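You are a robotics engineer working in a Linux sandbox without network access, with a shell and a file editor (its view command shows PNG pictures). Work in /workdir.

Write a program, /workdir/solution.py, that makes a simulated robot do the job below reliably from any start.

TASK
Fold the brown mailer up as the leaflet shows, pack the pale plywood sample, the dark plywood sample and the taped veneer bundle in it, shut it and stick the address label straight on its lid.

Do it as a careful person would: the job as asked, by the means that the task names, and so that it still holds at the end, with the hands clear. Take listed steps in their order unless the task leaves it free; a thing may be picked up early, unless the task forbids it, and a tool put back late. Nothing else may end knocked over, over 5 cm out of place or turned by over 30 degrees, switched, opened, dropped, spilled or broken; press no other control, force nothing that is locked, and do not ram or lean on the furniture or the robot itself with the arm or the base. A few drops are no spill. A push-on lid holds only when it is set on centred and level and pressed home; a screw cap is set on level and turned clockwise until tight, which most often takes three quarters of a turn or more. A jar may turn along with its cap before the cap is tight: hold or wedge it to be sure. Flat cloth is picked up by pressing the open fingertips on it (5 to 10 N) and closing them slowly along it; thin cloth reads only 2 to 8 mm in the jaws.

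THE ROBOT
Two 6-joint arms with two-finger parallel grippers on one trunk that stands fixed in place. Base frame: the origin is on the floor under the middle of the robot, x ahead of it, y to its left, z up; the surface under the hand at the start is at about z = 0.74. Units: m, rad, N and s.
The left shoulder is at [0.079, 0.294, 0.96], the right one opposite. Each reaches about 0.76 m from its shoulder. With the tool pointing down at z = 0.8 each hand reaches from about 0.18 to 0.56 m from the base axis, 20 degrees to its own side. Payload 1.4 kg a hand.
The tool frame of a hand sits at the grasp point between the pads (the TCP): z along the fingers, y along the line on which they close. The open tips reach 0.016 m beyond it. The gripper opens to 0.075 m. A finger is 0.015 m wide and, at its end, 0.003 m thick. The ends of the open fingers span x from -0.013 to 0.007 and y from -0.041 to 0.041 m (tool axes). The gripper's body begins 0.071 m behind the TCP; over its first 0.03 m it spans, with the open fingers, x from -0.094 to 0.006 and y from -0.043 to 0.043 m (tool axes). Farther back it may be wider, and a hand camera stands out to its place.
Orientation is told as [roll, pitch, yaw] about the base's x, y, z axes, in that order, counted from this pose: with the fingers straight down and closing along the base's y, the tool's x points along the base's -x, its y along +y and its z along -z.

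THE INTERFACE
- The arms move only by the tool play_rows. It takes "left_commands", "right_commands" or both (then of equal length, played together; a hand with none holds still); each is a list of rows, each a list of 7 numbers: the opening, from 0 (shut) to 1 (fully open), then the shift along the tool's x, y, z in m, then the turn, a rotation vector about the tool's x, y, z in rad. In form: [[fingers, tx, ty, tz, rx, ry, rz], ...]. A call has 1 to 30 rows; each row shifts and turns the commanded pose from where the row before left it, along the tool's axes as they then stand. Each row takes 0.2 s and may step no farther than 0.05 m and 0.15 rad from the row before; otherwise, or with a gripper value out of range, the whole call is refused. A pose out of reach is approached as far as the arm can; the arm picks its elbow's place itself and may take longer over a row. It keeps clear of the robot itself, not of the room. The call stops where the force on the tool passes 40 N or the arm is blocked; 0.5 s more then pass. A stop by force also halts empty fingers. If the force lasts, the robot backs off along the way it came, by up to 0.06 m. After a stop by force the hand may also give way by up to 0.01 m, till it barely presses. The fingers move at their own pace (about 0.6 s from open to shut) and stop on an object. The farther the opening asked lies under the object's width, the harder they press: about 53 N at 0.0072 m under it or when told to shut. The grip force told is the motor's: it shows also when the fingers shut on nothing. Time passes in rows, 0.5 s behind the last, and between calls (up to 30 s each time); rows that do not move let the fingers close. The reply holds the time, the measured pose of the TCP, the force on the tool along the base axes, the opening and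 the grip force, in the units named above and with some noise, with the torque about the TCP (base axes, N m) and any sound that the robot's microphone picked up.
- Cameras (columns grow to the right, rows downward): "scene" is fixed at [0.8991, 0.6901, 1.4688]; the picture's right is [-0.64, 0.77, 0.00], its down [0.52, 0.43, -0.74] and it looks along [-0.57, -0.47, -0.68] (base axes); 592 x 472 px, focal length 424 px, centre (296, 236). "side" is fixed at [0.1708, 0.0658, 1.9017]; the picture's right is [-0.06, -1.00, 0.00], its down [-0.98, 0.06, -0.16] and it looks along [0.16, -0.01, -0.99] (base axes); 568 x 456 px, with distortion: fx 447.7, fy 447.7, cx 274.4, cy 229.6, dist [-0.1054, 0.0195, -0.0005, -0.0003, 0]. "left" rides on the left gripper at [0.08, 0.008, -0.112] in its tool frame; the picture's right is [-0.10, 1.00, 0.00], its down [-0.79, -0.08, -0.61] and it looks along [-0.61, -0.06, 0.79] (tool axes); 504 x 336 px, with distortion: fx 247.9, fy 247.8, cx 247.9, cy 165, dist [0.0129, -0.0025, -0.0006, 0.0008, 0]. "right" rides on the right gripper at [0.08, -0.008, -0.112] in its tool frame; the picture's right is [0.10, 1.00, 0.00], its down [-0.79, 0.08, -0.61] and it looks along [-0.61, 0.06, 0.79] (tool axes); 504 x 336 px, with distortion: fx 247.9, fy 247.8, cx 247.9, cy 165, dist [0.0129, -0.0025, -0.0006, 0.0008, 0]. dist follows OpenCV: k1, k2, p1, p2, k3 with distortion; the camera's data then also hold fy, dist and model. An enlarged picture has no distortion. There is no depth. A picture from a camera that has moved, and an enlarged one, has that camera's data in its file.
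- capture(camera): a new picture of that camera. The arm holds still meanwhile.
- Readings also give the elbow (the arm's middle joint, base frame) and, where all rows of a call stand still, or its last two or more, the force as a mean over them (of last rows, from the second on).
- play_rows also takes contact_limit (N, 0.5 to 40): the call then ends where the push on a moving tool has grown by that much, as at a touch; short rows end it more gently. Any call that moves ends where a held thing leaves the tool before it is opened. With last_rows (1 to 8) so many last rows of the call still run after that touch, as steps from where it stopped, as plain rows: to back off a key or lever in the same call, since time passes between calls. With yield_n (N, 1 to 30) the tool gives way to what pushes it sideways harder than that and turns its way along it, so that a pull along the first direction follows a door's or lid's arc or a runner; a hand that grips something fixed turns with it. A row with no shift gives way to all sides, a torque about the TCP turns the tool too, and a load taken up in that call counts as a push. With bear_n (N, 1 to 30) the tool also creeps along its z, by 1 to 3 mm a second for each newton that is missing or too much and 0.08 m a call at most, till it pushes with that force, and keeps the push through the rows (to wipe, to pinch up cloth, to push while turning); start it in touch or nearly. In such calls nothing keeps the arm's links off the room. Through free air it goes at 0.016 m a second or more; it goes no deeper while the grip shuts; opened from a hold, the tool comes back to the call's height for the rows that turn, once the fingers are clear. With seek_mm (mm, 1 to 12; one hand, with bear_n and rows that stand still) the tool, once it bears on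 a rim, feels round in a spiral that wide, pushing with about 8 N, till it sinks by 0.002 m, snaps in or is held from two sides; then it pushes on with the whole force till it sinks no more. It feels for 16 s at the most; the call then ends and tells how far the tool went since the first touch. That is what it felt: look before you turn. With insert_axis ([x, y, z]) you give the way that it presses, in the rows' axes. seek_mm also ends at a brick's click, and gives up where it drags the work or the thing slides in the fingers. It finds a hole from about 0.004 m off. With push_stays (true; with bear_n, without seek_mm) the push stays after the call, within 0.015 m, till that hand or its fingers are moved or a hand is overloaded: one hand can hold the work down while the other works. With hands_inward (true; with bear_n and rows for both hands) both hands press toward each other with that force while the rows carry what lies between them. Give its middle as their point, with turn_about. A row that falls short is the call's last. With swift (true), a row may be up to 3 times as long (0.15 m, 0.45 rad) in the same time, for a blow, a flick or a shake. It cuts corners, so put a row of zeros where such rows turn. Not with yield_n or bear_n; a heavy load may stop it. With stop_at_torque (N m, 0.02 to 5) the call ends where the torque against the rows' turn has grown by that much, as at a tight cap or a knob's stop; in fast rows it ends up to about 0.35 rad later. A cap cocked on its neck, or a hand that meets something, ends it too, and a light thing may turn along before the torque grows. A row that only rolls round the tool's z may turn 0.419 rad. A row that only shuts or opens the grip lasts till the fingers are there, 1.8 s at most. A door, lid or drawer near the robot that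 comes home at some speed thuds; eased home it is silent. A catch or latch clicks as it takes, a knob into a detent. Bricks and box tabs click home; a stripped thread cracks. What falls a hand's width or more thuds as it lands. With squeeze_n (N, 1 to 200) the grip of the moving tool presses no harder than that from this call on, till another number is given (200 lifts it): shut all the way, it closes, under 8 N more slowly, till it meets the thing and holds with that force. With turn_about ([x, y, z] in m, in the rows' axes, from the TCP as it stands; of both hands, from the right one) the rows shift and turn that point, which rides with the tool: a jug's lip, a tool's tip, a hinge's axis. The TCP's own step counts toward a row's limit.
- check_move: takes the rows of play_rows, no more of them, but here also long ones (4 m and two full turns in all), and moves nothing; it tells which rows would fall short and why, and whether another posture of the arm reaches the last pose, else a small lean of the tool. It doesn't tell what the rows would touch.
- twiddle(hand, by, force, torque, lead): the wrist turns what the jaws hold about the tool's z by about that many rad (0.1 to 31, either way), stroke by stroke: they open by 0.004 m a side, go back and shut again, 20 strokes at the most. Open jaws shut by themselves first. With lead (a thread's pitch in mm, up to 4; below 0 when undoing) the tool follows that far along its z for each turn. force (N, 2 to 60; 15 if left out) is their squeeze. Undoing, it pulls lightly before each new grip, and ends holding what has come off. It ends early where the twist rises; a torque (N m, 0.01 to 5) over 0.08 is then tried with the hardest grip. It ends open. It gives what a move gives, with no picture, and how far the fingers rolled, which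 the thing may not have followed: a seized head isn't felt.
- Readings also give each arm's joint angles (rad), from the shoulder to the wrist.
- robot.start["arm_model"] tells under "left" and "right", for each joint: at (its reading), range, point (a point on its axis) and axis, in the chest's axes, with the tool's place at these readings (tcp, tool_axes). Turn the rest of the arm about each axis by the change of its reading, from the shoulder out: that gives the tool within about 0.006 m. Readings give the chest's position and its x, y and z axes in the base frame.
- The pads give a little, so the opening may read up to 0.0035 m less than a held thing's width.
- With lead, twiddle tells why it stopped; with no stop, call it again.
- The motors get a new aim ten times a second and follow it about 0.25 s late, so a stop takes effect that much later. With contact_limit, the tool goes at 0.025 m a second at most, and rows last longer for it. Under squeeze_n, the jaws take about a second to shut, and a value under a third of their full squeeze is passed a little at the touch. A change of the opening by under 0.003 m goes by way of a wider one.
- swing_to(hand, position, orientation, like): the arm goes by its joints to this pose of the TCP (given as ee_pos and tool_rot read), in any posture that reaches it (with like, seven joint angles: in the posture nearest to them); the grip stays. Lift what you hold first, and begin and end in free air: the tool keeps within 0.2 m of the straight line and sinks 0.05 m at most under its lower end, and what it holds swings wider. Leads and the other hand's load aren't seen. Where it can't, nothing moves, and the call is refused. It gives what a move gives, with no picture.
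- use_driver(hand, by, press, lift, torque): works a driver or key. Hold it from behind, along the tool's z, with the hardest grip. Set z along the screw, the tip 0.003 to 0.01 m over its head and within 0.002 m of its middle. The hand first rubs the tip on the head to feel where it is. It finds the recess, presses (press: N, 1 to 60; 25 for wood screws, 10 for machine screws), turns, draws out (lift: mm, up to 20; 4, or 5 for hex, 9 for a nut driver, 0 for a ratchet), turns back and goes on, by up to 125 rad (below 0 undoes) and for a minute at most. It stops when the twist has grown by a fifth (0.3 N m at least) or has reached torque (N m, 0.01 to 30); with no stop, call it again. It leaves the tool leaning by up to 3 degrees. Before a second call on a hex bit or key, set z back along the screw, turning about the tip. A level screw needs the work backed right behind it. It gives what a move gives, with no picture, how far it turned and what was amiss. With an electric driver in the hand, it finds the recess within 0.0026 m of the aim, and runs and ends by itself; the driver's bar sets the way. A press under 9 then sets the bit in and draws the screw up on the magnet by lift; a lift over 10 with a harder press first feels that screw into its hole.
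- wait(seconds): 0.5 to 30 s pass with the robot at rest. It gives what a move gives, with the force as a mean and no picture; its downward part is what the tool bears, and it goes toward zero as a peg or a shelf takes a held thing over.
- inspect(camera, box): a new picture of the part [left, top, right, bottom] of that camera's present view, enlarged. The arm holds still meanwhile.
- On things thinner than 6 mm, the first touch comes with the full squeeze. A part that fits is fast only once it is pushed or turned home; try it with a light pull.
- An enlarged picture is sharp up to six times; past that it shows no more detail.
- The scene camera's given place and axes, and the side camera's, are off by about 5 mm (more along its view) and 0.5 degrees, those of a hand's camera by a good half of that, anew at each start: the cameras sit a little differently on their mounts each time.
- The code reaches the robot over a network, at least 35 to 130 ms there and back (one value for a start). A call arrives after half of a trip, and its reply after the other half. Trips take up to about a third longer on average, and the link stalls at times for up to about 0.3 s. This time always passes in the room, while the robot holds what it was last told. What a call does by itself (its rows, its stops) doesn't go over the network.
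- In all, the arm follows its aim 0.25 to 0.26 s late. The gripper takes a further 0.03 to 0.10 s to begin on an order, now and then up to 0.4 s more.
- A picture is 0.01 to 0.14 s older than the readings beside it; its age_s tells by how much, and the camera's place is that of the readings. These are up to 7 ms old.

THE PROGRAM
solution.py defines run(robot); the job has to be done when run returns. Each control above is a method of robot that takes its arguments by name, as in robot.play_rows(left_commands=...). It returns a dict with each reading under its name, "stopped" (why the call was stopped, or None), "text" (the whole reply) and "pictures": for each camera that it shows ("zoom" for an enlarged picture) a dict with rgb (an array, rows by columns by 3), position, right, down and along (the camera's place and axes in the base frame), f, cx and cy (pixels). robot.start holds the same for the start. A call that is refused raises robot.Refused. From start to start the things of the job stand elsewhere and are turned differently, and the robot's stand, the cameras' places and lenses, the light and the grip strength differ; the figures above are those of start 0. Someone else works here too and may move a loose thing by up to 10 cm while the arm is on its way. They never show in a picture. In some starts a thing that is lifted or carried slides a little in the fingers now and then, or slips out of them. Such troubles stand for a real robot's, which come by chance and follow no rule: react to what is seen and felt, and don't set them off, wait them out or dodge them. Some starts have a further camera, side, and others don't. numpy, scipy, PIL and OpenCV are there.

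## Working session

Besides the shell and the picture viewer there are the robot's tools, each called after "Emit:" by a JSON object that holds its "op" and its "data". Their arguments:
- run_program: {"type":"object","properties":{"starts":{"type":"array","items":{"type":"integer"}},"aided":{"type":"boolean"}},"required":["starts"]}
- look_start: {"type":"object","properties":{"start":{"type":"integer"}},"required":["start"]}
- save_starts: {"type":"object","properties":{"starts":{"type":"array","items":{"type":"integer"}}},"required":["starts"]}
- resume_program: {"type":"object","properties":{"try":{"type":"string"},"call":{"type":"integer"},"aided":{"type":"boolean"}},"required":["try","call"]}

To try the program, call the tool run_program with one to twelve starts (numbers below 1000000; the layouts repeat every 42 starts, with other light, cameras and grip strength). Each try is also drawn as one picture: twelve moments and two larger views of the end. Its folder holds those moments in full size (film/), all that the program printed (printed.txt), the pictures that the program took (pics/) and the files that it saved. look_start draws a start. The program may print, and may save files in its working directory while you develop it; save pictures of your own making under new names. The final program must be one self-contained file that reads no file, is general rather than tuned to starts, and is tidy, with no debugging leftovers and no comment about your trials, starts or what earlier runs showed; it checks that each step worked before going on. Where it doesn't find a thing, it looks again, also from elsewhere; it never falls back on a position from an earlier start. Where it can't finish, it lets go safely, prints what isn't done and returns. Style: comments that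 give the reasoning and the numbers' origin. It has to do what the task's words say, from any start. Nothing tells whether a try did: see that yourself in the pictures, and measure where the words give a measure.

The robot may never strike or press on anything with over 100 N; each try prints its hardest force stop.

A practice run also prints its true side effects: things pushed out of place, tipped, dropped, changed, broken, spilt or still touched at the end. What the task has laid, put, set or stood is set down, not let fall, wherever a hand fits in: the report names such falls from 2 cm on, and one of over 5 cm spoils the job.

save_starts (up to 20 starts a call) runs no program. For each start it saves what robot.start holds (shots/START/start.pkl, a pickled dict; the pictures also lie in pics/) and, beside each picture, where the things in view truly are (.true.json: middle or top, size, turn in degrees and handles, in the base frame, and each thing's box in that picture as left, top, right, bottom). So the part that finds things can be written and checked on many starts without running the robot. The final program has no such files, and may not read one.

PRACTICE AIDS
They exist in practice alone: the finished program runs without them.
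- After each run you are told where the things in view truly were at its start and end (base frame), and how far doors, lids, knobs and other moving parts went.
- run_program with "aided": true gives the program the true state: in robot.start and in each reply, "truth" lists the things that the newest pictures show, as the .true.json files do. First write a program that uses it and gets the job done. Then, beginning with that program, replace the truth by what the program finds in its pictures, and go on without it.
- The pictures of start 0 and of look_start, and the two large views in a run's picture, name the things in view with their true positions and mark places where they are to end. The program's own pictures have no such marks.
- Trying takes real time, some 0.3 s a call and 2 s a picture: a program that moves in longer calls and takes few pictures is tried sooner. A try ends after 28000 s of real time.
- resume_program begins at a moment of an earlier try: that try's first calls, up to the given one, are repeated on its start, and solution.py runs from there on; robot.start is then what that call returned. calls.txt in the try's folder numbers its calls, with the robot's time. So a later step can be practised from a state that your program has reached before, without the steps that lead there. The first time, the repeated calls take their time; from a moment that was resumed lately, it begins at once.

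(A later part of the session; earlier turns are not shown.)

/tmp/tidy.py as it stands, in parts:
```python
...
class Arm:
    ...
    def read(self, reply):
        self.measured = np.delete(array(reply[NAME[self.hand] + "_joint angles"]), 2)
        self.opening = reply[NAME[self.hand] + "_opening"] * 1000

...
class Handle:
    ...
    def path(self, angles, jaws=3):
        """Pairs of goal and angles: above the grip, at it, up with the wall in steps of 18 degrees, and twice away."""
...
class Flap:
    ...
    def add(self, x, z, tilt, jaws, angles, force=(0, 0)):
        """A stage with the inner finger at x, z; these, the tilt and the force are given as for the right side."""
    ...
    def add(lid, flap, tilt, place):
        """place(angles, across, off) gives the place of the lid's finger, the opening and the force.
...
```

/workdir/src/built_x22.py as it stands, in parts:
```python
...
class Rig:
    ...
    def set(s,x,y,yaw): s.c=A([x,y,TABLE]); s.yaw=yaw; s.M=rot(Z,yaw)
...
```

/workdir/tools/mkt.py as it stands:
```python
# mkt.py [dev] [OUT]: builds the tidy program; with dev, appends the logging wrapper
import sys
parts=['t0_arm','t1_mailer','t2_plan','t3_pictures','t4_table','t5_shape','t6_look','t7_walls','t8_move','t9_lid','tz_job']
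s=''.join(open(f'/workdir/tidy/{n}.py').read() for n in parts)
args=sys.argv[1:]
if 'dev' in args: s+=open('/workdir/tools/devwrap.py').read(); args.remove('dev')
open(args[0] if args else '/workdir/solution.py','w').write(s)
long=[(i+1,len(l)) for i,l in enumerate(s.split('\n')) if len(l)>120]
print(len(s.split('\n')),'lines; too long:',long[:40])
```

```bash
cd /workdir; cat tidy/t0_arm.py
```

```text
"""Folds the mailer, packs the three samples, shuts the lid and sticks the address label on it.

Survey  The flat blank is found in the fixed cameras. Its known outline then serves as a calibration target for each
        arm, whose readings are some degrees off. The samples, the label and all else on the table are mapped.
Look    After every step a hinged model of the mailer is fitted to the pictures, which gives its pose and the angle of
        every crease. The next step is the first one in STEPS that these angles show to be undone, so a step that
        failed or came undone is done again.
Plan    A step is a generator: it plans, yields a cost (0 is ideal, infinite is impossible) and moves when it is
        resumed. Where the cost is high, the mailer is first slid to a place where the arms do better.
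Move    The arms are soft, so a force is made by commanding each joint beyond its goal by torque / stiffness.

Units: mm, degrees, N and seconds; joint angles and rotation vectors are in rad, joint torques in N m.
Frames: hand goals are given in the mailer's frame, whose origin lies on the table under the middle of the mailer's
base, with x to its right wall, y to its lid and z up. A pose on the table is (x, y, yaw) in the robot's base frame.
Letters: p is a position, R a rotation matrix, q six joint angles; capitals like P and Q hold many of them.
"""
import copy
import re
import time
from collections import Counter, namedtuple
from contextlib import suppress
from functools import lru_cache
from itertools import product

import cv2
import numpy as np
from numpy import array, degrees as deg, radians as rad
from numpy.linalg import norm
from scipy.sparse import coo_matrix
from scipy.sparse.csgraph import dijkstra
from scipy.spatial.transform import Rotation

X, Y, Z = np.eye(3)
BOTH_WAYS = np.r_[np.eye(3), -np.eye(3)]
TABLE = 740.0  # height of the table top, as the task gives it
LEFT, RIGHT = -1, 1  # -hand is the other hand
NAME = {LEFT: "left", RIGHT: "right"}


class Trouble(Exception):
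    """A step can't go on as planned."""


class Blocked(Trouble):
    """An arm doesn't get where it should."""


class Stopped(Blocked):
    """The robot ended a move by itself."""


class Slipped(Stopped):
    """It did so because a held thing left the jaws."""


def unit(v):
    v = array(v, float)
    return v / norm(v)


def dot(a, b):
    return np.einsum("...i,...i", a, b)


def at_most(v, length):
    return v * min(1, length / (norm(v) + 1e-6))


def expm(rotation_vector):
    return cv2.Rodrigues(array(rotation_vector, float))[0]


def logm(R):
    return Rotation.from_matrix(R).as_rotvec()


def rot(axis, angle):
    return expm(unit(axis) * rad(angle))


def frame(z, x):
    """Axes with this z, and with x as near to the given one as that allows."""
    z, x = unit(z), array(x, float)
    x = unit(x - z * (z @ x))
    return np.stack([x, np.cross(z, x), z], 1)


def aim(tilt, azimuth, roll=0):
    """Axes of a tool that points toward azimuth, at tilt from straight down; at roll 0 its camera is underneath."""
    def pointing(a):
        return array([np.sin(rad(a)) * np.cos(rad(azimuth)), np.sin(rad(a)) * np.sin(rad(azimuth)), -np.cos(rad(a))])

    return frame(pointing(tilt), pointing(tilt - 90)) @ rot(Z, roll)


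# ======================================================================================================================
# The arms
# ======================================================================================================================

# The chain in robot.start["arm_model"], in closed form. The third of the seven readings is always 0 and is left out.
UPPER_ARM, FOREARM, WRIST_LINK = 264.0, 252.3, 73.5
KINK = 0.2405  # the forearm's offset at the elbow
WRIST = array([44.0, 0, 167.0])  # the TCP from the centre of the wrist, in tool axes
LIMITS = array([[-2.583, 3.019], [-1.536, 2.059], [0.035, 3.054], [-1.536, 1.536], [0.035, 3.107], [-2.059, 2.059]])
TIP = array([2.0, 0, 15])  # the middle between the finger tips from the TCP, in tool axes

# Each servo is a spring with friction. The links and gears bend as well, which the readings don't show.
SERVO = array([80, 80, 80, 10, 10, 10.0])  # N m per rad
FRICTION = rad([0.24, 0.68, 0.42, 0.3, 0.4, 0.4])  # a joint comes to rest this far behind its command
GIVE = array([0.001, 0.001, 0.0008, 0.006, 0.006, 0.006])  # rad per N m

# The errors behind the readings, which the survey learns for each arm: 6 joint zeros, 6 sags per N m of the arm's own
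# weight, 6 backlashes, 5 link lengths, 2 tilts and 3 shifts of the shoulder, 3 turns and 3 shifts of the hand's camera.
# USUAL is what this make of arm has on average. SPREAD follows the task's "some millimetres and 2 to 6 degrees".
USUAL = np.r_[[0] * 6, 0, 0.0009, 0.0005, 0.005, 0.005, 0, rad([-0.13, -0.04, -0.01, 0, -0.07, -0.04]), [0] * 16]
SPREAD = np.r_[rad([2, 1.5, 1.5, 2.5, 1.5, 4]), 0, 0.001, 0.001, 0.005, 0.005, 0, rad([0.06] * 6), [2] * 5,
               rad([0.5, 0.5]), 12, 12, 4, rad([0.25] * 3), 3, 3, 3]
ZEROS, SHIFT, MOUNT = slice(0, 6), slice(25, 28), slice(28, 34)


def shoulder(hand):
    return array([60, -300 * hand, 960.0])


def fk(hand, q):
    """For joint angles q[..., 6]: the TCP, the tool's axes, a point on each joint's axis, and these axes."""
    q1, q2, q3, q4, q5, q6 = np.moveaxis(q[..., None], -2, 0)
    outward = X * np.cos(hand * q1) + Y * np.sin(hand * q1)
    across = Y * np.cos(hand * q1) - X * np.sin(hand * q1)

    def link(angle):
        return outward * np.sin(angle) + Z * np.cos(angle)

    pitch = q2 + q3 + q4
    p0 = shoulder(hand) + 0 * outward
    p1 = p0 + 20 * outward
    p2 = p1 + UPPER_ARM * link(q2)
    p3 = p2 + FOREARM * link(q2 + q3 - KINK)
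    wrist = p3 + WRIST_LINK * link(pitch)
    x = link(pitch + np.pi / 2)
    y = across * np.sin(q5) - hand * link(pitch) * np.cos(q5)
    z = hand * across * np.cos(q5) + link(pitch) * np.sin(q5)
    R = np.stack([x * np.cos(q6) + hand * y * np.sin(q6), y * np.cos(q6) - hand * x * np.sin(q6), z], -1)
    points = np.stack([p0, p1, p2, p3, wrist, wrist], -2)
    axes = np.stack([hand * Z + 0 * outward, across, across, across, hand * x, hand * z], -2)
    return wrist + R @ WRIST, R, points, axes


def to_limits(q):
    return np.minimum(q - LIMITS[:, 0], LIMITS[:, 1] - q).min(-1)


def ik(hand, p, R):
    """Joint angles for TCP poses p[..., 3], R[..., 3, 3], and the margin to a joint's end (below 0: out of reach)."""
    wrist = p - R @ WRIST - shoulder(hand)
    azimuth = np.arctan2(wrist[..., 1], wrist[..., 0])
    outward = np.stack([np.cos(azimuth), np.sin(azimuth), 0 * azimuth], -1)
    x, z = R[..., 0], R[..., 2]
    sideways = np.arcsin(np.clip(dot(z, np.cross(Z, outward)), -1, 1))
    pitch = np.arctan2(dot(z, outward), z[..., 2]) % (2 * np.pi)
    normal = -outward * np.cos(pitch)[..., None] + Z * np.sin(pitch)[..., None]
    roll = np.arctan2(dot(x, np.cross(normal, z)), -dot(x, normal))
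    reach = dot(wrist, outward) - 20 - WRIST_LINK * np.sin(pitch)
    height = wrist[..., 2] - WRIST_LINK * np.cos(pitch)
    cosine = (reach * reach + height * height - UPPER_ARM * UPPER_ARM - FOREARM * FOREARM) / (2 * UPPER_ARM * FOREARM)
    elbow = np.arccos(np.clip(cosine, -1, 1))
    q2 = np.arctan2(reach, height) - np.arctan2(FOREARM * np.sin(elbow), UPPER_ARM + FOREARM * np.cos(elbow))
    q = np.stack([hand * azimuth, q2, elbow + KINK, pitch - q2 - elbow - KINK, np.pi / 2 - hand * sideways,
                  hand * roll], -1)
    return q, np.minimum(to_limits(q), 2 * (0.97 - cosine))  # an elbow within 14 degrees of straight is at its end


def mount(hand):
    """Axes and place of a hand's camera in the tool frame, as the task gives them."""
    return frame([-0.609, hand * 0.0597, 0.791], [hand * 0.0975, 0.9952, 0]), array([80, -8.0 * hand, -111.6])


def weight(points, axes, gripper):
    """The torque of the arm's own weight about each joint. The masses (kg) are rough: the learnt sags scale them."""
    centres = array([points[0], (points[1] + points[2]) / 2, (points[2] + points[3]) / 2, points[4], points[4],
                     gripper])
    loads = array([0, 1.2, 1, 0.5, 0, 0.9]) * 0.00981
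    carried = np.cumsum(loads[::-1])[::-1]
    lever = np.cumsum((centres * loads[:, None])[::-1], 0)[::-1] - points * carried[:, None]
    return lever[:, 0] * axes[:, 1] - lever[:, 1] * axes[:, 0]


def true_pose(hand, q, play, cal):
    """Where the tool truly is at readings q, given the errors cal; play tells which way each joint last turned."""
    p, R, points, axes = fk(hand, q)
    sag = cal[6:12] * weight(points, axes, p + R @ [-44, 0, -90.0])
    p, R, points, axes = fk(hand, q + cal[ZEROS] + sag + cal[12:18] * play / FRICTION)
    links = points[1:5] - points[:4]
    p = p + cal[18:22] @ (links / norm(links, axis=1)[:, None]) + cal[22] * axes[1]
    tilt = expm([cal[23], cal[24], 0])
    return points[0] + tilt @ (p - points[0]) + cal[SHIFT], tilt @ R


def true_camera(hand, q, play, cal):
    p, R = true_pose(hand, q, play, cal)
    axes, place = mount(hand)
    return R @ expm(cal[28:31]) @ axes, p + R @ (place + cal[31:34])


class Goal:
    """What a hand is to do: its tool point `point` at p with axes R, its jaws this far apart, pressing with force."""

    handle = None  # the Handle that this goal grips, if any

    def __init__(self, p, R, jaws=0, force=(0, 0, 0), point=TIP):
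        self.p, self.R, self.jaws = array(p, float), R, jaws
        self.force, self.point = array(force, float), array(point, float)

    def but(self, **changes):
        return Goal(**dict(dict(p=self.p, R=self.R, jaws=self.jaws, force=self.force, point=self.point), **changes))

    def by(self, *shift, **changes):
        return self.but(p=self.p + array(shift), **changes)

    def tips(self):
        return self.p + self.R @ (TIP - self.point)


class Arm:
    """One arm: its readings, its learnt errors and what it was last told.

    q is the posture that is wanted, and command is q with the offsets for friction (play), force and trim. bend is
    what the force bends the links by. An arm is astray when its commanded pose isn't known.
    """

    def __init__(self, hand, reply):
        self.hand = hand
        self.cal = USUAL.copy()
        self.doubt = np.eye(len(USUAL))  # the covariance of cal, in units of SPREAD
        self.astray = False
        self.read(reply)
        self.jaws = self.opening
        self.rest()

    def read(self, reply):
        self.measured = np.delete(array(reply[NAME[self.hand] + "_joint angles"]), 2)
        self.opening = reply[NAME[self.hand] + "_opening"] * 1000

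    def rest(self):
        """Takes the measured posture for the wanted one."""
        self.q, self.command = self.measured.copy(), self.measured.copy()
        self.play, self.bend, self.trim = np.zeros((3, 6))
        self.force, self.point = np.zeros(3), TIP

    def state(self):
        return {key: getattr(self, key) for key in ("q", "command", "play", "bend", "trim", "force", "point", "jaws")}

    def pose(self, q):
        return true_pose(self.hand, q, self.play, self.cal)

    def solve(self, p, R, q=None):
        """The readings that truly put the TCP at p, R (base frame), and their margin; q is a posture near by."""
        if q is None:
            q = ik(self.hand, p, R)[0]
        for _ in range(2):
            p_true, R_true = self.pose(q)
            p_read, R_read, _, _ = fk(self.hand, q)
            q, margin = ik(self.hand, p + p_read - p_true, R @ R_true.T @ R_read)
        return q, margin

    def balls_at(self, q, jaws):
        return balls(self.hand, q + self.cal[ZEROS], jaws) + self.cal[SHIFT].astype(np.float32)


class Rig:
    """The robot, and what is known of the table and the job."""

    def __init__(self, robot):
        self.robot = robot
        self.last = robot.start  # the newest readings
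        self.arm = {hand: Arm(hand, robot.start) for hand in NAME}
        self.cameras = {name: View(picture) for name, picture in robot.start["pictures"].items()}
        self.fixed = {name: np.zeros(6) for name in ("scene", "side") if name in self.cameras}  # their learnt errors
        self.angles = {name: 0 for name in UNKNOWNS[3:]}  # the creases as they are believed to be
        self.seen = dict(self.angles)  # and as they were last seen
        self.things = {}  # poses of the samples and the label
        self.blocks = {}  # what the hands must keep clear of, besides the table and the mailer
        self.held = {}  # for a hand that grips a handle: that handle and the angles before
        self.shunned = {}  # added cost of the grips on an ear that have slipped
        self.wary = False  # whether the hands travel with extra room
        self.clicks = 0
        self.front_pushes = 0
        self.latched = set()  # the sides whose tabs are home
        self.packed = {}  # places of the samples in the mailer
        self.label_plan = None  # how the label will be laid, while the right hand holds it
        self.label_laid = False
        self.label_askew = None  # its angle on the lid, once it has been seen there
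        self.set_pose(400, 0, -90)

    # ---- frames ----

    def set_pose(self, x, y, yaw):
        self.origin, self.yaw, self.axes = array([x, y, TABLE]), yaw, rot(Z, yaw)

    def pose(self):
        return array([*self.origin[:2], self.yaw])

    def moved(self, pose):
        """A copy to plan with, in which the mailer has this pose."""
        rig = copy.copy(self)
        rig.set_pose(*pose)
        return rig

    def posed(self, **angles):
        """A copy to plan with, in which the mailer has these angles."""
        rig = copy.copy(self)
        rig.angles = bent(self.angles, **angles)
        return rig

    def to_base(self, p):
        return self.origin + self.axes @ p

    def to_mailer(self, p):
        return self.axes.T @ (p - self.origin)

    def base_pose(self, x, y, yaw):
        return (*self.to_base([x, y, 0])[:2], self.yaw + yaw)

    def into(self, goal, pose):
        """A goal that is given in the frame of a thing at this pose, in the mailer's frame."""
        turn = self.axes.T @ rot(Z, pose[2])
        return goal.but(p=self.to_mailer([*pose[:2], TABLE]) + turn @ goal.p, R=turn @ goal.R, force=turn @ goal.force)

    # ---- where the hands are ----

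    def at(self, hand, point=TIP):
        arm = self.arm[hand]
        p, R = arm.pose(arm.measured - arm.bend)
        return self.to_mailer(p + R @ point)

    def tool_axes(self, hand):
        arm = self.arm[hand]
        return self.axes.T @ arm.pose(arm.measured - arm.bend)[1]

    def goal(self, hand, point=TIP):
        arm = self.arm[hand]
        p, R = arm.pose(arm.q)
        return Goal(self.to_mailer(p + R @ point), self.axes.T @ R, arm.jaws, self.axes.T @ arm.force, point)

    def solve(self, hand, goal):
        R = self.axes @ goal.R
        return self.arm[hand].solve(self.to_base(goal.p) - R @ goal.point, R)

    def balls(self, hand):
        arm = self.arm[hand]
        return arm.balls_at(arm.q, arm.jaws)

    def missing_force(self, hand):
        """The further force that would bring the tool point to its goal, if the card gave 1.5 mm per N."""
        arm = self.arm[hand]
        p, R, points, axes = fk(hand, arm.q)
        jacobian = np.cross(axes, p + R @ arm.point - points)
        compliance = jacobian.T @ (jacobian / SERVO[:, None]) / 1000 + 1.5 * np.eye(3)
        lag = self.goal(hand, arm.point).p - self.at(hand, arm.point)
        return self.axes.T @ np.linalg.solve(compliance, self.axes @ lag)

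    # ---- moving ----

    def go(self, goals, step=40, turn=0.12, rows=1, hold=0, tries=1, **options):
        """Moves hands in straight lines through their goals, given as {hand: goal or list of goals}.

        A row covers at most step mm, turn rad and 5 N. Each leg has at least `rows` rows, and `hold` still rows come
        last. A move that the robot stops is taken up again `tries` times. The options go to play_rows.
        """
        goals = {hand: way if isinstance(way, list) else [way] for hand, way in goals.items()}
        states = {hand: [self.arm[hand].state()] for hand in goals}
        for i in range(max(map(len, goals.values()))):
            legs = {hand: Leg(self, hand, states[hand][-1], way[min(i, len(way) - 1)]) for hand, way in goals.items()}
            count = max(rows, *(leg.rows(step, turn) for leg in legs.values()))
            for hand, leg in legs.items():
                for j in range(1, count + 1):
                    states[hand].append(leg.state(j / count, states[hand][-1]))
        pressing = {hand: self.goal(hand, arm.point) for hand, arm in self.arm.items()
                    if hand not in goals and arm.force.any()}
        try:
            self.play({hand: way[1:] + way[-1:] * hold for hand, way in states.items()}, **options)
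        except Stopped as stop:
            # Card that folds away between the jaws is also told as leaving them; that uses a quarter of a try.
            if tries > 0 and isinstance(stop, Slipped):
                tries += 0.75
            if tries < 1:
                raise
            if pressing:  # a stop takes the force off both hands
                self.go(pressing, tries=0.9)
            for hand, way in goals.items():
                goals[hand] = way[int(np.argmin([norm(goal.p - self.at(hand, goal.point)) for goal in way])):]
            self.go(goals, step=step * 0.7, turn=turn, hold=hold, tries=tries - 1, **options)

    def go_exactly(self, hand, goal, within=1.2, **options):
        """Goes to a goal in free air, and trims off what friction leaves till both finger tips are this near."""
        self.go({hand: goal}, **options)
        arm = self.arm[hand]
        for _ in range(4):
            tips = (TIP + Y * arm.jaws / 2, TIP - Y * arm.jaws / 2)
            if max(norm(self.at(hand, tip) - self.goal(hand, tip).p) for tip in tips) < within:
                break
            lag = np.clip(arm.q - arm.measured, -0.02, 0.02)
            self.play({hand: [dict(arm.state(), trim=arm.trim + lag, command=arm.command + lag)]})

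    def grip(self, hand, jaws, hold=1, **options):
        self.go({hand: self.goal(hand, self.arm[hand].point).but(jaws=jaws)}, hold=hold, **options)

    def go_by_joints(self, postures, jaws=None):
        """Moves hands through postures, given as {hand: q or list of q}, at 0.1 rad a row."""
        states = {}
        for hand, way in postures.items():
            arm = self.arm[hand]
            before, play = arm.q, arm.play
            free = dict(force=np.zeros(3), bend=np.zeros(6), trim=np.zeros(6), point=TIP,
                        jaws=arm.jaws if jaws is None else jaws)
            for end in np.atleast_2d(way):
                play = np.clip(play + 2 * (end - before), -FRICTION, FRICTION)
                for q in np.linspace(before, end, int(np.ceil(np.abs(end - before).max() / 0.1)) + 1)[1:]:
                    states.setdefault(hand, []).append(dict(free, q=q, command=q + play, play=play))
                before = end
        if states:
            count = max(map(len, states.values()))
            self.play({hand: way + way[-1:] * (count - len(way)) for hand, way in states.items()})

    def wait(self, seconds):
        self.hear(self.robot.wait(seconds=seconds))

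    def hear(self, reply):
        self.last = {**self.last, **reply}
        self.clicks += "click" in reply.get("text", "")
        for arm in self.arm.values():
            arm.read(self.last)

    def anchor(self, hand):
        """Rows are relative. After one that fell short, a swing to the present command makes that known again."""
        arm = self.arm[hand]
        p, R, _, _ = fk(hand, arm.command)
        orientation = Rotation.from_matrix(R @ np.diag([-1, 1, -1])).as_euler("xyz")
        try:
            self.hear(self.robot.swing_to(hand=NAME[hand], position=list(p / 1000), orientation=list(orientation),
                                          like=list(np.insert(arm.command, 2, 0))))
            arm.astray = False
        except self.robot.Refused:
            arm.rest()
            arm.astray = True

    def reset(self):
        for hand, arm in self.arm.items():
            arm.rest()
            self.anchor(hand)

    def play(self, states, **options):
        """Plays lists of arm states ({hand: states}, of equal length) as rows of play_rows."""
        steps = [{hand: self.arm[hand].state() for hand in states}]
        for i in range(len(next(iter(states.values())))):
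            before = steps[-1]
            ends = [(fk(hand, before[hand]["command"]), fk(hand, way[i]["command"])) for hand, way in states.items()]
            # A row may step 50 mm and 0.15 rad; a longer one is split.
            count = int(np.ceil(max(max(norm(b[0] - a[0]) / 48, norm(logm(a[1].T @ b[1])) / 0.145, 1e-3)
                                    for a, b in ends)))
            for j in range(1, count + 1):
                steps.append({hand: dict(way[i], command=before[hand]["command"]
                                         + (way[i]["command"] - before[hand]["command"]) * j / count)
                              for hand, way in states.items()})
        for first in range(1, len(steps), 30):  # a call takes 30 rows
            text = self.send(steps[first:first + 30], **options)
            short = re.findall(r"(left|right) hand out of reach.*?row (\d+).*?short by ([\d.]+) m", text)
            if short:
                last = first + min(int(row) for _, row, _ in short) - 1
                return self.fell_short(steps[last - 1], steps[last], short)

    def send(self, steps, **options):
        """One call of play_rows; gives the text of its reply."""
        rows = {NAME[hand] + "_commands": [] for hand in steps[0]}
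        for step in steps:
            for hand, state in step.items():
                arm = self.arm[hand]
                (p, R, _, _), (p_next, R_next, _, _) = fk(hand, arm.command), fk(hand, state["command"])
                opening = float(np.clip(state["jaws"] / 75, 0, 1))
                rows[NAME[hand] + "_commands"].append([opening, *(R.T @ (p_next - p) / 1000), *logm(R.T @ R_next)])
                vars(arm).update(state)
        try:
            self.hear(self.robot.play_rows(**rows, **options))
        except self.robot.Refused as refusal:
            self.reset()
            raise Blocked("a move was refused") from refusal
        text = self.last["text"]
        if "commanded pose is now" in text:
            self.reset()
            if "left the tool" in text:
                raise Slipped("a held thing left the jaws")
            raise Stopped("a hand met too much force")
        return text

    def fell_short(self, before, last, short):
        """A row out of reach ends its call. That is no harm where the command only leads the hand to make a force."""
        for hand in last:
            arm = self.arm[hand]
            vars(arm).update(last[hand])
            lack = max([float(metres) * 1000 for name, _, metres in short if name == NAME[hand]], default=0)
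            length = norm(fk(hand, arm.command)[0] - fk(hand, before[hand]["command"])[0])
            arm.command = arm.command + (before[hand]["command"] - arm.command) * min(1, lack / (length + 1e-6))
            arm.astray = arm.astray or lack > 0
        if all(norm(self.arm[hand].force) > 3 for hand in last):
            return
        for hand in last:
            if self.arm[hand].astray:
                self.arm[hand].rest()
                self.anchor(hand)
        raise Blocked("a hand fell short of its goal")


class Leg:
    """A straight stretch of one hand, from an arm's state to a goal."""

    def __init__(self, rig, hand, start, goal):
        self.arm, self.start, self.goal = rig.arm[hand], start, goal
        p, self.R = self.arm.pose(start["q"])
        self.p = p + self.R @ goal.point
        self.shift = rig.to_base(goal.p) - self.p
        self.turn = logm(self.R.T @ rig.axes @ goal.R)
        self.push = rig.axes @ goal.force - start["force"]

    def rows(self, step, turn):
        return int(np.ceil(max(norm(self.shift) / step, norm(self.turn) / turn, norm(self.push) / 5) - 1e-3))

    def state(self, share, before):
        """The arm's state after this share of the stretch; before is its state a row earlier."""
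        start, goal = self.start, self.goal
        R = self.R @ expm(self.turn * share)
        q, margin = self.arm.solve(self.p + self.shift * share - R @ goal.point, R, before["q"])
        if margin < -0.03:
            raise Trouble("a goal is out of reach")
        p, R, points, axes = fk(self.arm.hand, q)
        force = start["force"] + self.push * share
        jacobian = np.cross(axes, p + R @ (start["point"] + (goal.point - start["point"]) * share) - points)
        torque = jacobian @ force / 1000
        # The robot takes an arm for blocked when it lags about 115 mm, so the command leads by 92 mm at the most.
        torque *= min(1, 92 / (norm(torque * (1 / SERVO + GIVE) @ jacobian) + 1e-6))
        play = np.clip(before["play"] + 2 * (q - before["q"]), -FRICTION, FRICTION)
        command = q + play + before["trim"] + torque * (1 / SERVO + GIVE)
        return dict(q=q, command=np.clip(command, LIMITS[:, 0] + 0.01, LIMITS[:, 1] - 0.01), play=play,
                    bend=torque * GIVE, trim=before["trim"], force=force, point=goal.point,
                    jaws=start["jaws"] + (goal.jaws - start["jaws"]) * share)
```

```bash
cd /workdir; cat tidy/t6_look.py tidy/tz_job.py
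```

```text
# ======================================================================================================================
# Looking
# ======================================================================================================================

# Postures, which mirror each other for the two arms. AWAY is out of the other arm's way and hides little of the table.
# In WATCH the hand's camera sees the mailer from its side. The LOOKS all face the middle of the table from 200 mm up
# or more, with each joint at very different angles, so that each of the arm's errors shows.
AWAY = array([-0.2, 0.2, 1.3, 1.5, 1.57, 0])
WATCH = ik(RIGHT, array([275.0, -262, 1020]) - aim(30, 60) @ TIP, aim(30, 60))[0]
LOOKS = array([[-0.1, 0.35, 1.84, 1.1, 1.04, -0.32], [0.07, -0.38, 2.24, 0.76, 1.08, -0.61],
               [0.34, -0.22, 2.79, -0.41, 1.3, -1.46], [1.01, 0.29, 2.25, -0.19, 2, -1.45],
               [0.68, 0.45, 1.86, 0.32, 1.86, -1.55], [0.74, 0.98, 0.82, 1.1, 1.25, -1.14],
               [1.03, 0.49, 1.62, 1.25, 2.02, -0.27], [0.96, 0.95, 0.82, 1.37, 1.92, 1.13],
               [0.28, 0.27, 2.29, -0.13, 1.18, 1.81]])


def snap(rig, camera, part=None):
    """A view with its camera's place corrected and the arms hidden; with part, an enlargement that has these points."""
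    arm = next((arm for hand, arm in rig.arm.items() if NAME[hand] == camera), None)
    if part is None:
        rig.hear(rig.robot.capture(camera=camera))
        view = View(rig.last["pictures"][camera])
    else:
        whole = rig.cameras[camera]
        U = whole.pixel(part, true_camera(arm.hand, arm.measured, arm.play, arm.cal) if arm
                        else whole.moved(rig.fixed[camera]))
        low = np.clip(U.min(0), 0, whole.size - 60)
        high = np.clip(U.max(0), low + 59, whole.size - 1)
        rig.hear(rig.robot.inspect(camera=camera, box=[int(edge) for edge in (*low, *high)]))
        view = View(rig.last["pictures"]["zoom"])
        # Enlargements are taken after the survey, which leaves this much doubt.
        view.spread = np.r_[[rad(0.2)] * 3, [1.5] * 3] if arm else np.r_[[rad(0.08)] * 3, [1] * 3]
    if arm:  # the camera's place is told more finely than the joint angles, so these are worked out from it
        axes, place = mount(arm.hand)
        R = view.R @ axes.T
        view.q, view.play = ik(arm.hand, view.p - R @ place, R)[0], arm.play
        view.R, view.p = true_camera(arm.hand, view.q, view.play, arm.cal)
    else:
        view.R, view.p = view.moved(rig.fixed[camera])
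    for arm in rig.arm.values():
        hide_arm(view, arm)
    return view


def gaze(rig, hand, p, far, slant=25):
    """Points a hand's camera at p (base frame) from this far, rather steeply, with p clear of the fingers."""
    axes, place = mount(hand)
    Rs = rig.axes.T @ POSES
    rays = Rs @ axes @ unit([0, -0.1, 1])
    slants = deg(np.arccos(-rays[:, 2]))
    Rs, rays, slants = (values[slants < 50] for values in (Rs, rays, slants))
    P = rig.to_mailer(p) - far * rays + Rs @ (TIP - place)
    Q, B, cost = rate(rig, hand, P, Rs, 75, rig.angles)
    ok = cost < np.inf
    if not ok.any():
        raise Trouble(f"the {NAME[hand]} hand can't look there")
    cost[ok] += crowd(apart(B[ok], rig.balls(-hand)) - 30) + cramp(room(rig, B[ok], rig.angles) / 2)
    best = np.argmin(cost + (slants / slant) ** 2 + (norm(Q - rig.arm[hand].q, axis=1) / 2.5) ** 2)
    travel(rig, hand, Goal(P[best], Rs[best], 75), 75)


def gazes(rig, spots, far, z=TABLE):
    """Views of these places, each by the hand on that side, as far as the arms can give them."""
    views = []
    for x, y in spots:
        hand = LEFT if y > 0 else RIGHT
        with suppress(Trouble):
            gaze(rig, hand, array([x, y, z]), far)
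            views.append(snap(rig, NAME[hand]))
    return views


def calibrate(rig, hand):
    """Learns an arm's errors from the flat blank, and gives the views that were taken for it."""
    def sight():
        views.append(snap(rig, NAME[hand]))
        return learn(arm, views[-1], rig.pose())

    arm, views, fitting = rig.arm[hand], [], 0
    for q in (*LOOKS, WATCH):
        rig.go_by_joints({hand: q})
        fitting += sight()
    for spot in ((0, 0, 0), (0, 180, 0), (-140, 0, 0), (140, 0, 0), (0, -60, 0)):
        if fitting < 9:  # the blank lies far out, so the hand aims at it
            with suppress(Trouble):
                make_room_for(rig, hand)
                gaze(rig, hand, rig.to_base(spot), 300)
                fitting += sight()
    if fitting < 3:
        raise Trouble(f"the {NAME[hand]} hand's pictures don't fit the flat mailer")
    for view in views:
        view.R, view.p = true_camera(hand, view.q, view.play, arm.cal)
    return views


def survey(rig):
    """Finds the flat blank, learns the errors of cameras and arms from it, and maps the table."""
    rig.go_by_joints({hand: AWAY for hand in NAME}, 75)
    views = [snap(rig, camera) for camera in rig.fixed]
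    pose, score = find_blank(views)
    if score < 0.4:
        raise Trouble("the flat mailer was not found")
    rig.set_pose(*pose)
    for camera, view in zip(rig.fixed, views):
        rig.fixed[camera] = camera_error(view, pose, prior_of(view.spread), (16, 10, 6, 4, 3, 3))[0]
        view.R, view.p = view.moved(rig.fixed[camera])
    rig.blocks["unmapped"] = Block([840, 0, 880], 0, [300, 900, 140])  # tall things stand on the far half
    for hand in NAME:
        views += calibrate(rig, hand)
        rig.go_by_joints({hand: AWAY})
        views += gazes(rig, [(400, -430 * hand), (520, -330 * hand)], 430)
        rig.go_by_joints({hand: AWAY})
    del rig.blocks["unmapped"]
    for more_spots in ([], [(x, y) for y in (520, 300, -300, -520) for x in (280, 560)]):
        views += gazes(rig, more_spots, 380)
        rig.go_by_joints({hand: AWAY for hand in NAME})
        samples, (label, score) = find_samples(views, footprint(rig, 5)), find_label(views)
        if len(samples) >= len(SAMPLES) and score >= 1:
            break
    else:
        raise Trouble("the samples and the label were not all found")
    for name, pose in zip(SAMPLES, samples):
        note_sample(rig, name, pose)
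    note_label(rig, label)
    known = [block.away(GRID + block.centre * Z) < (45 if name == "feeder" else 20)
             for name, block in rig.blocks.items()]
    rig.blocks["clutter"] = Clutter(views, np.any([footprint(rig, 12), *known], 0))
    park(rig)


def look(rig):
    """Brings the mailer's pose and angles up to date, with the hands parked.

    If too little of its outline fits, wider pictures find roughly where it is, and the hands look from above.
    """
    rig.angles = angles_of(state_of(rig), rig.latched)
    state = state_of(rig)
    hidden = [side + panel for side in rig.latched for panel in LATCHED] + ["rlw", "llw"] * int(rig.angles["l"] > 75)
    likely = [name for name in CREASES if abs(rig.angles[name] - rig.seen[name]) > 5 and name not in hidden]
    for margin, from_above, enough in ((45, "side" not in rig.fixed, 0.85), (220, False, np.inf), (70, True, 0.78),
                                       (70, True, 0.75)):
        part = (placed(borders_of(rig.angles)[::4, None], rig.pose()) + margin * BOTH_WAYS).reshape(-1, 3)
        views = [snap(rig, camera, part) for camera in (*rig.fixed, "left", "right")]
        if from_above:
            for hand in NAME:
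                with suppress(Trouble):
                    make_room_for(rig, hand)
                    gaze(rig, hand, rig.origin + 40 * Z, 380)
                    views += [snap(rig, camera, part) for camera in (NAME[hand], "scene")]
            park(rig)
        for view in views:
            prepare(view, [block for name, block in rig.blocks.items() if name in SAMPLES], rig.blocks["clutter"])
        state, share = fit_mailer(views, state, likely, hidden)
        rig.set_pose(*state[:3])
        rig.angles = angles_of(state, rig.latched)
        if share > enough:
            rig.seen = dict(rig.angles)
            return
    raise Trouble("the mailer is not recognised")


def seek(rig, name, views):
    """Looks for a sample in these views and notes its pose. Gives how far its ends have moved, or None if unseen."""
    before = rig.things[name]
    others = [pose for other, pose in rig.things.items() if other not in (name, "label", *rig.packed)]
    found = [pose for pose in find_samples(views, footprint(rig, 4))
             if all(norm((pose - other)[:2]) > 40 for other in others)]
    for rough in sorted(found, key=lambda pose: norm((pose - before)[:2])):
        pose, share = max((fit_sample(views, rough + along * rot(Z, rough[2]) @ X) for along in (0, -20, 20)),
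                          key=lambda fit: fit[1])
        if share > 0.35:
            pose[2] -= 180 * round((pose[2] - before[2]) / 180)
            note_sample(rig, name, pose)
            return norm((pose - before) * [1, 1, 0.6])
    return None


def search(rig, name):
    """Looks for a sample that isn't where it was: round that place, then all over the table."""
    park(rig)
    for spots in ([rig.things[name][:2]], [(x, y) for y in (430, 200, -200, -430) for x in (330, 540)]):
        if seek(rig, name, [snap(rig, camera) for camera in rig.fixed] + gazes(rig, spots, 380)) is not None:
            return
    raise Trouble(f"the {name} is nowhere to be seen")


# ======================================================================================================================
# The job
# ======================================================================================================================

def under(rig, angle, *creases):
    return [name for name in creases if rig.angles[name] < angle]


# The steps, in the leaflet's order. undone(rig) lists the parts of a step that are still to do, and work(rig, part)
# plans and does one of them. Up to the cost `good`, a step is done where the mailer stands. The angles are the least
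# with which the next steps work.
Step = namedtuple("Step", "name undone work good")
STEPS = [
    Step("crease the front wall", lambda rig: under(rig, 14, "fw"), crease_front_wall, 6),
    Step("raise the front wall", lambda rig: under(rig, 79 if rig.front_pushes < 2 else 66, "fw"), raise_front_wall, 12),
    Step("fold the back ears", lambda rig: under(rig, 68, "rbe", "lbe"), fold_back_ear, 5.5),
    Step("raise the back wall", lambda rig: under(rig, 36, "bw") and ["rbe", "lbe"], raise_back_wall, 13),
    Step("fold the front ears", lambda rig: under(rig, 66, "rfe", "lfe"), fold_front_ear, 6),
    Step("raise the sides", lambda rig: under(rig, 15, "row", "low"), raise_side, 5),
    Step("roll the sides in", lambda rig: [side + "ow" for side in "rl" if side not in rig.latched], roll_side, 6.5),
    Step("pack the samples", lambda rig: [name for name in SAMPLES if name not in rig.packed], pack, 12),
    Step("fold the wings", lambda rig: under(rig, 50, "l") and under(rig, 91, "rlw", "llw"), fold_wing, 8),
    Step("fold the tuck flap", lambda rig: under(rig, 38, "tf"), fold_tuck_flap, 9),
    Step("shut the lid", lambda rig: under(rig, 170 - rig.angles["bw"], "l"), shut_lid, 7),
    Step("stick the label on", lambda rig: ["label"] if rig.label_askew is None else [], stick_label, np.inf),
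]


def plan_step(rig, step, parts):
    """The cheapest of these parts of a step: its cost, and its work, ready to be resumed."""
    works = {part: step.work(rig, part) for part in parts}
    cost, part = min((next(work), part) for part, work in works.items())
    return cost, works[part]


def passed_over(rig, way, grow):
    """The cells that the mailer comes within 22 mm of on a way, and those within grow of where it ends."""
    return np.any([footprint(rig.moved(pose), 22) for pose in way] + [footprint(rig.moved(way[-1]), grow)], 0)


def lying_in(rig, cells):
    return [name for name in SAMPLES if name not in rig.packed
            and cells[rig.blocks[name].away(GRID + (TABLE + SAMPLE[2]) * Z) == 0].any()]


def restage(rig, step, parts, cost):
    """Slides the mailer to where a step costs less, after setting aside the samples in the way; False if it can't."""
    best, choice, began = min(cost - 2, 30), None, time.process_time()
    stuck = {name for name in SAMPLES
             if name in rig.blocks and grip_cost(rig, name) == np.inf and next(rake(rig, name)) == np.inf}
    for way in routes(rig):
        if time.process_time() - began > (60 if cost == np.inf and not choice else 20):
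            break
        used = passed_over(rig, way, 75)  # the hands need some room round the mailer, except to pack it
        aside = lying_in(rig, passed_over(rig, way, 22) if step.work is pack else used)
        if (len(way) == 1 and not aside) or stuck & set(aside) or not all(spare_places(rig, n, used) for n in aside):
            continue
        there = rig.moved(way[-1])
        there.blocks = {name: block for name, block in rig.blocks.items() if name not in aside}
        cost_there = plan_step(there, step, parts)[0] + max(0, len(way) - 8) / 2
        if cost_there < best:
            best, choice = cost_there, (way, used, aside)
        if cost_there < step.good:
            break
    if not choice:
        return False
    way, used, aside = choice
    for name in sorted(aside, key=lambda name: -abs(rig.things[name][1])):
        transfer(rig, name, spare_places(rig, name, used))
    for _ in range(3):
        park(rig)
        if len(way) > 1:
            way = slide(rig, way)
            park(rig)
        look(rig)
        if len(way) < 3 or np.abs(way[0] - rig.pose()).max() > 20:
            break
        way[0] = rig.pose()
    return True


def perform(rig, step, parts, elsewhere):
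    """Does one part of a step. The mailer is moved first where that helps, or where the step is wanted elsewhere."""
    mishaps = 0
    for moves in range(6):
        cost, work = plan_step(rig, step, parts)
        cost_here = np.inf if elsewhere and not moves and step.good < np.inf else cost
        if cost_here < step.good or moves == 5 or (mishaps > 1 and cost < np.inf):
            break
        try:
            if not restage(rig, step, parts, cost_here):
                break
        except Trouble as trouble:
            print(f"Trying again: {trouble}.")
            mishaps += 1
            retreat(rig)
            look(rig)
    if cost == np.inf:
        raise Trouble(f"the arms find no way to {step.name}")
    next(work, None)


def retreat(rig):
    """After a mishap, each hand near the mailer stops pressing, lets go and draws back; then both park."""
    for hand, arm in rig.arm.items():
        tips = rig.at(hand)
        if norm(tips[:2]) < 300 and tips[2] < 260:
            # Shut fingers may be in a gap, so they open only to let go of something; a label on its way is kept.
            jaws = min(75, arm.opening + 14 * (arm.opening > 1 or rig.label_laid))
            free = rig.goal(hand).but(p=tips, force=0 * Z, jaws=0 if rig.label_plan and hand == RIGHT else jaws)
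            with suppress(Trouble):
                rig.go({hand: free}, squeeze_n=200)
            with suppress(Trouble):
                rig.go({hand: backed(rig, hand, free, 70)}, step=20)
    rig.held = {}
    for hand in in_turn(rig):
        try:
            park(rig, hand)
        except Trouble:  # the robot's own swing is the last resort
            rig.arm[hand].measured = WATCH.copy()
            rig.arm[hand].rest()
            rig.anchor(hand)


def do_steps(rig):
    """Does the first undone step and looks at the result, again and again till none is left."""
    attempts, blocked, began = Counter(), None, time.process_time()
    while step := next((step for step in STEPS if step.undone(rig)), None):
        parts = step.undone(rig)
        task = step.name, len(parts)
        attempts[task] += 1
        if attempts[task] > 6 or time.process_time() - began > 900:
            raise Trouble(f"the attempts to {step.name} don't succeed")
        rig.wary = attempts[task] > 1
        try:  # what has failed twice, or was blocked, is tried in another place
            perform(rig, step, parts, elsewhere=task == blocked or attempts[task] in (3, 5))
            blocked = None
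            park(rig)
        except Exception as error:  # whatever it was, the pictures will tell how things stand
            print(f"Trying again: {error}.")
            blocked = task if isinstance(error, Blocked) else None
            retreat(rig)
        look(rig)


def run(robot):
    rig = Rig(robot)
    try:
        survey(rig)
        look(rig)
        do_steps(rig)
    except Exception as error:
        print(f"Giving up: {error}.")
        print("Not done: " + ", ".join(step.name for step in STEPS if step.undone(rig)) + ".")
        retreat(rig)
        return
    if rig.label_askew > 10:
        print(f"Not done: the label is on the lid, but {rig.label_askew:.0f} degrees askew.")
    else:
        print(f"Done: the mailer is packed and shut, and its label is straight to {rig.label_askew:.0f} degrees.")
```

```bash
cd /workdir; cat > tools/undef.py <<'EOF'
# undefined / unused global names, unknown attributes
import sys, ast, symtable, builtins, re
src=open(sys.argv[1]).read()
top=symtable.symtable(src,'x','exec')
defined={s.get_name() for s in top.get_symbols() if s.is_assigned() or s.is_imported() or s.is_namespace()}
used=set()
def walk(t,path):
    for s in t.get_symbols():
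        n=s.get_name()
        if s.is_referenced() and (s.is_global() or t is top):
            used.add(n)
            if n not in defined and not hasattr(builtins,n): print('UNDEF',n,path)
        if t is not top and t.get_type()=='function' and s.is_local() and not s.is_referenced() and not n.startswith('_') and n not in('self','.0'):
            if not any(n in [f for f in c.get_frees()] for c in allc(t) if c.get_type()=='function'): print('unused local',n,path)
        if t is not top and t.get_type()=='function' and s.is_local() and n in defined and not n.startswith('_'): shadows.append((n,path[-1]))
    for c in t.get_children(): walk(c,path+[c.get_name()])
def allc(t):
    for c in t.get_children():
        yield c; yield from allc(c)
shadows=[]
walk(top,[])
print('unused globals',sorted(defined-used))
print('shadows',shadows)
tree=ast.parse(src)
names=[n.name for n in tree.body if isinstance(n,(ast.FunctionDef,ast.ClassDef))]
for n in tree.body:
    if isinstance(n,ast.Assign):
        for t in n.targets: names+= [x.id for x in ast.walk(t) if isinstance(x,ast.Name)]
print('dups',{n for n in names if names.count(n)>1})
stored={n.attr for n in ast.walk(tree) if isinstance(n,ast.Attribute) and isinstance(n.ctx,ast.Store)}
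meth={m.name for c in ast.walk(tree) if isinstance(c,ast.ClassDef) for m in c.body if isinstance(m,ast.FunctionDef)}
loaded={n.attr for n in ast.walk(tree) if isinstance(n,ast.Attribute) and isinstance(n.ctx,ast.Load)}
import numpy as np, cv2, collections
lib=set(dir(np))|set(dir(np.ndarray))|set(dir(cv2))|set(dir(dict))|set(dir(list))|set(dir(set))|set(dir(str))|set(dir(np.linalg))
print('unknown attrs',sorted(loaded-stored-meth-lib))
print('unused attrs',sorted((stored|meth)-loaded))
EOF
python3 tools/mkt.py /tmp/tidy.py; python3 tools/undef.py /tmp/tidy.py; awk 'length>120{print FILENAME":"FNR": "$0}' tidy/*.py
```

```text
3497 lines; too long: [(1402, 121), (2256, 121), (2872, 122), (2892, 124), (2976, 121), (3186, 121), (3351, 121)]
unused local i ['Rig', 'go']
unused local count ['Rig', 'go_by_joints']
unused local i ['Rig', 'play']
unused local before ['Rig', 'play']
unused local j ['Rig', 'play']
unused local jaws ['balls']
unused local rig ['Posed', 'poses']
unused local hand ['Posed', 'poses']
unused local jaws ['Handle', 'path']
unused local first ['Handle', 'path']
unused local i ['Handle', 'path']
unused local leans ['handle_stages']
unused local upright ['handle_stages']
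unused local costs ['handle_stages']
unused local i ['handle_stages']
unused local hand ['by_handle', 'holds']
unused local far ['backed']
unused local P ['on_card']
unused local number ['borders']
unused local P ['find_blank', 'misfit']
unused local outward ['finger_outline']
unused local colours ['laid_out']
unused local layers ['match']
unused local x ['fit_block', 'misfit']
unused local x ['fit_sheet', 'misfit']
unused local dx ['prepare']
unused local dy ['prepare']
unused local slopes ['prepare']
unused local outer ['scanned']
unused local rolled ['scanned']
unused local part ['look']
unused local others ['seek']
unused local jaws ['pinch_stages']
unused local y ['pinch_stages']
unused local angle ['Push', 'lambda']
unused local angle ['Push', 'sweep', 'shift']
unused local last ['raise_front_wall', 'genexpr']
unused local force ['latch']
unused local under ['routes', 'gaps_to']
unused local rig ['rate_slide']
unused local hand ['rate_slide']
unused local goals ['rate_slide']
unused local angles ['rate_slide']
unused local touch ['rate_slide']
unused local grip ['haul']
unused local wall ['carry']
unused local shift ['carry']
unused local rig ['takes']
unused local liking ['takes']
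unused local ways ['takes']
unused local touches ['takes']
unused local grip ['plan_transfer']
unused local spot ['rake']
unused local i ['tuck_stages']
unused local far ['closing_stages', 'drawn_back']
unused local arc ['plan_laying']
unused local B ['plan_laying']
unused local R ['plan_laying', 'arc']
unused local edge ['plan_laying', 'arc']
unused local peel ['plan_label']
unused local liking ['smooth_label']
unused local up ['smooth_label']
unused local rig ['under']
unused local angle ['under']
unused local rig ['lambda']
unused local rig ['lambda']
unused local rig ['plan_step']
unused local step ['plan_step']
unused local rig ['lying_in']
unused local cells ['lying_in']
unused globals ['half_planes', 'run']
shadows [('a', 'dot'), ('z', 'frame'), ('x', 'frame'), ('tilt', 'aim'), ('azimuth', 'aim'), ('roll', 'aim'), ('a', 'pointing'), ('x', 'fk'), ('y', 'fk'), ('z', 'fk'), ('azimuth', 'ik'), ('x', 'ik'), ('z', 'ik'), ('roll', 'ik'), ('tilt', 'true_pose'), ('name', '__init__'), ('x', 'set_pose'), ('y', 'set_pose'), ('x', 'base_pose'), ('y', 'base_pose'), ('hold', 'go'), ('hold', 'grip'), ('a', 'genexpr'), ('name', 'fell_short'), ('x', 'mirrored'), ('y', 'mirrored'), ('side', 'side_panels'), ('panel', 'side_panels'), ('x', 'side_panels'), ('y', 'side_panels'), ('x', 'panel'), ('y', 'panel'), ('name', 'moment'), ('name', 'sign_of'), ('placed', 'folded'), ('name', 'folded'), ('name', 'on_panel'), ('x', 'on_panel'), ('y', 'on_panel'), ('z', 'on_panel'), ('name', '__init__'), ('x', '__init__'), ('y', '__init__'), ('radius', 'at'), ('radius', 'polar'), ('side', 'balls'), ('name', 'distances'), ('name', 'room'), ('name', '__init__'), ('x', '__init__'), ('y', '__init__'), ('hold', 'holds'), ('name', 'holds'), ('a', 'holds'), ('hold', 'lambda'), ('name', '__init__'), ('x', '__init__'),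 ('y', '__init__'), ('lean', '__init__'), ('camera', '__init__'), ('panel', 'goal'), ('a', 'eased'), ('a', 'path'), ('name', 'handle_stages'), ('x', 'handle_stages'), ('y', 'handle_stages'), ('lean', 'handle_stages'), ('camera', 'handle_stages'), ('name', 'by_handle'), ('camera', 'pixel'), ('x', 'pixel'), ('y', 'pixel'), ('camera', 'normals'), ('x', 'robust_step'), ('x', 'settle'), ('z', 'placed'), ('a', 'hide_arm'), ('x', 'inside'), ('y', 'inside'), ('panel', 'on_card'), ('name', 'borders'), ('camera', 'match_blank'), ('x', 'find_blank'), ('x', 'misfit'), ('x', 'lambda'), ('side', 'finger_outline'), ('x', 'finger_outline'), ('z', 'finger_outline'), ('a', 'finger_outline'), ('camera', 'mount_error'), ('x', 'lambda'), ('name', 'footprint'), ('x', 'footprint'), ('y', 'footprint'), ('z', 'laid_out'), ('z', 'fit_block'), ('x', 'fit_block'), ('x', 'misfit'), ('x', 'sheet'), ('x', 'fit_sheet'), ('x', 'misfit'), ('name', 'note_sample'), ('panel', 'genexpr'), ('side', 'genexpr'), ('panel', 'panel_map'), ('panel', 'beyond_borders'), ('name', 'angles_of'), ('a', 'angles_of'), ('side', 'angles_of'), ('panel', 'angles_of'), ('name', 'angle_in'), ('name', 'changed'), ('a', 'changed'), ('x', 'seen'), ('y', 'seen'), ('z', 'seen'), ('a', 'prepare'), ('z', 'genexpr'), ('x', 'polish'), ('camera', 'polish'), ('name', 'scanned'), ('side', 'scanned'), ('a', 'scanned'), ('a', 'lambda'), ('name', 'fit_mailer'), ('name', 'polished'), ('a', 'polished'), ('camera', 'snap'), ('z', 'gazes'), ('x', 'gazes'), ('y', 'gazes'), ('camera', 'survey'), ('name', 'survey'), ('y', 'survey'), ('x', 'survey'), ('side', 'look'), ('panel', 'look'), ('name', 'look'), ('camera', 'look'), ('name', 'seek'), ('name', 'search'), ('y', 'search'), ('x', 'search'), ('camera', 'search'), ('y', 'grab'), ('z', 'grab'), ('side',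 '__init__'), ('camera', '__init__'), ('lean', '__init__'), ('tilt', 'goal'), ('y', 'goal'), ('tilt', 'clamped'), ('y', 'clamped'), ('tilt', 'above'), ('tilt', 'take'), ('tilt', 'drop'), ('tilt', 'pinch_stages'), ('y', 'pinch_stages'), ('side', 'pinch_stages'), ('camera', 'pinch_stages'), ('lean', 'pinch_stages'), ('panel', 'pinch_stages'), ('name', '__init__'), ('radius', 'sweep'), ('name', 'fold_by_pushing'), ('x', 'push'), ('under', 'push'), ('x', 'genexpr'), ('side', 'fold_back_ear'), ('x', 'fold_front_ear'), ('y', 'push'), ('side', '__init__'), ('x', 'add'), ('z', 'add'), ('tilt', 'add'), ('lean', 'add'), ('camera', 'add'), ('y', 'add'), ('panel', 'add'), ('radius', 'push'), ('tilt', 'push'), ('side', 'push'), ('x', 'push'), ('z', 'push'), ('x', 'raise_side'), ('z', 'raise_side'), ('under', 'raise_side'), ('side', 'roll_stages'), ('radius', 'roll_stages'), ('tilt', 'roll_stages'), ('x', 'roll_stages'), ('z', 'roll_stages'), ('panel', 'genexpr'), ('side', 'roll_side'), ('panel', 'roll_side'), ('a', 'roll_side'), ('y', 'latch'), ('z', 'latch'), ('borders', 'routes'), ('x', 'routes'), ('y', 'routes'), ('under', 'gaps_to'), ('name', 'gaps_to'), ('name', 'genexpr'), ('x', 'carry'), ('lean', 'carry'), ('camera', 'carry'), ('name', 'takes'), ('name', 'grip_cost'), ('name', 'plan_transfer'), ('name', 'rake'), ('x', 'genexpr'), ('y', 'genexpr'), ('name', 'transfer'), ('name', 'fetch'), ('name', 'spare_places'), ('side', 'spare_places'), ('name', 'pack'), ('x', 'pack'), ('z', 'pack'), ('side', 'pack'), ('side', 'tuck_stages'), ('camera', 'tuck_stages'), ('name', 'tuck_stages'), ('a', 'tuck_stages'), ('lean', 'stage'), ('x', 'stage'), ('y', 'stage'), ('side', 'stage'), ('camera', 'stage'), ('name', 'genexpr'), ('a', 'genexpr'), ('radius', 'closing_stages'), ('tilt', 'closing_stages'),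 ('tilt', 'add'), ('x', 'add'), ('lean', 'add'), ('camera', 'add'), ('radius', 'astride'), ('radius', 'on_lid'), ('a', 'arc'), ('name', 'close_to_feeder'), ('roll', 'plan_label'), ('x', 'held_label'), ('camera', 'held_label'), ('y', 'smooth_label'), ('camera', 'stick_label'), ('name', 'under'), ('side', 'lambda'), ('name', 'lambda'), ('name', 'lying_in'), ('name', 'restage'), ('name', 'lambda')]
dups set()
unknown attrs ['Refused', 'WAYS', 'as_euler', 'as_rotvec', 'capture', 'default_rng', 'findall', 'from_matrix', 'good', 'height', 'inspect', 'play_rows', 'process_time', 'swing_to', 'undone', 'uniform', 'work']
unused attrs []
tidy/t3_pictures.py:237:     cells = np.stack(np.meshgrid(np.arange(-100, 1000, 5), np.arange(-650, 650, 5), [TABLE], indexing="ij"), -1)[:, :, 0]
tidy/t7_walls.py:83:         for dip in (-3.6, -2.5, -4.1, -3):  # the outer finger must reach the table, the inner one rests on the side wall
tidy/t8_move.py:177:     """Pushes a sample that is too far off or too hemmed in to be gripped by 60 mm: homeward, or along one of its axes."""
tidy/t8_move.py:197:             cost = min(20, grip_cost(then, name)) + rate_ways(rig, hand, ways, liking, [touch, touch, {**touch, name: 999}])
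tidy/t8_move.py:281:     return [Place((*cells[i, :2], yaw), 0, cost[i]) for i in np.argsort(cost)[:8] if cost[i] < 8 for yaw in (0, 60, 120)]
tidy/t9_lid.py:187:         return [Goal(LABEL_AT + [-edge[0], LABEL[1] - edge[1] * np.cos(a), edge[1] * np.sin(a) + up], rot(X, -slope) @ R)
tidy/tz_job.py:15:     Step("raise the front wall", lambda rig: under(rig, 79 if rig.front_pushes < 2 else 66, "fw"), raise_front_wall, 12),
```

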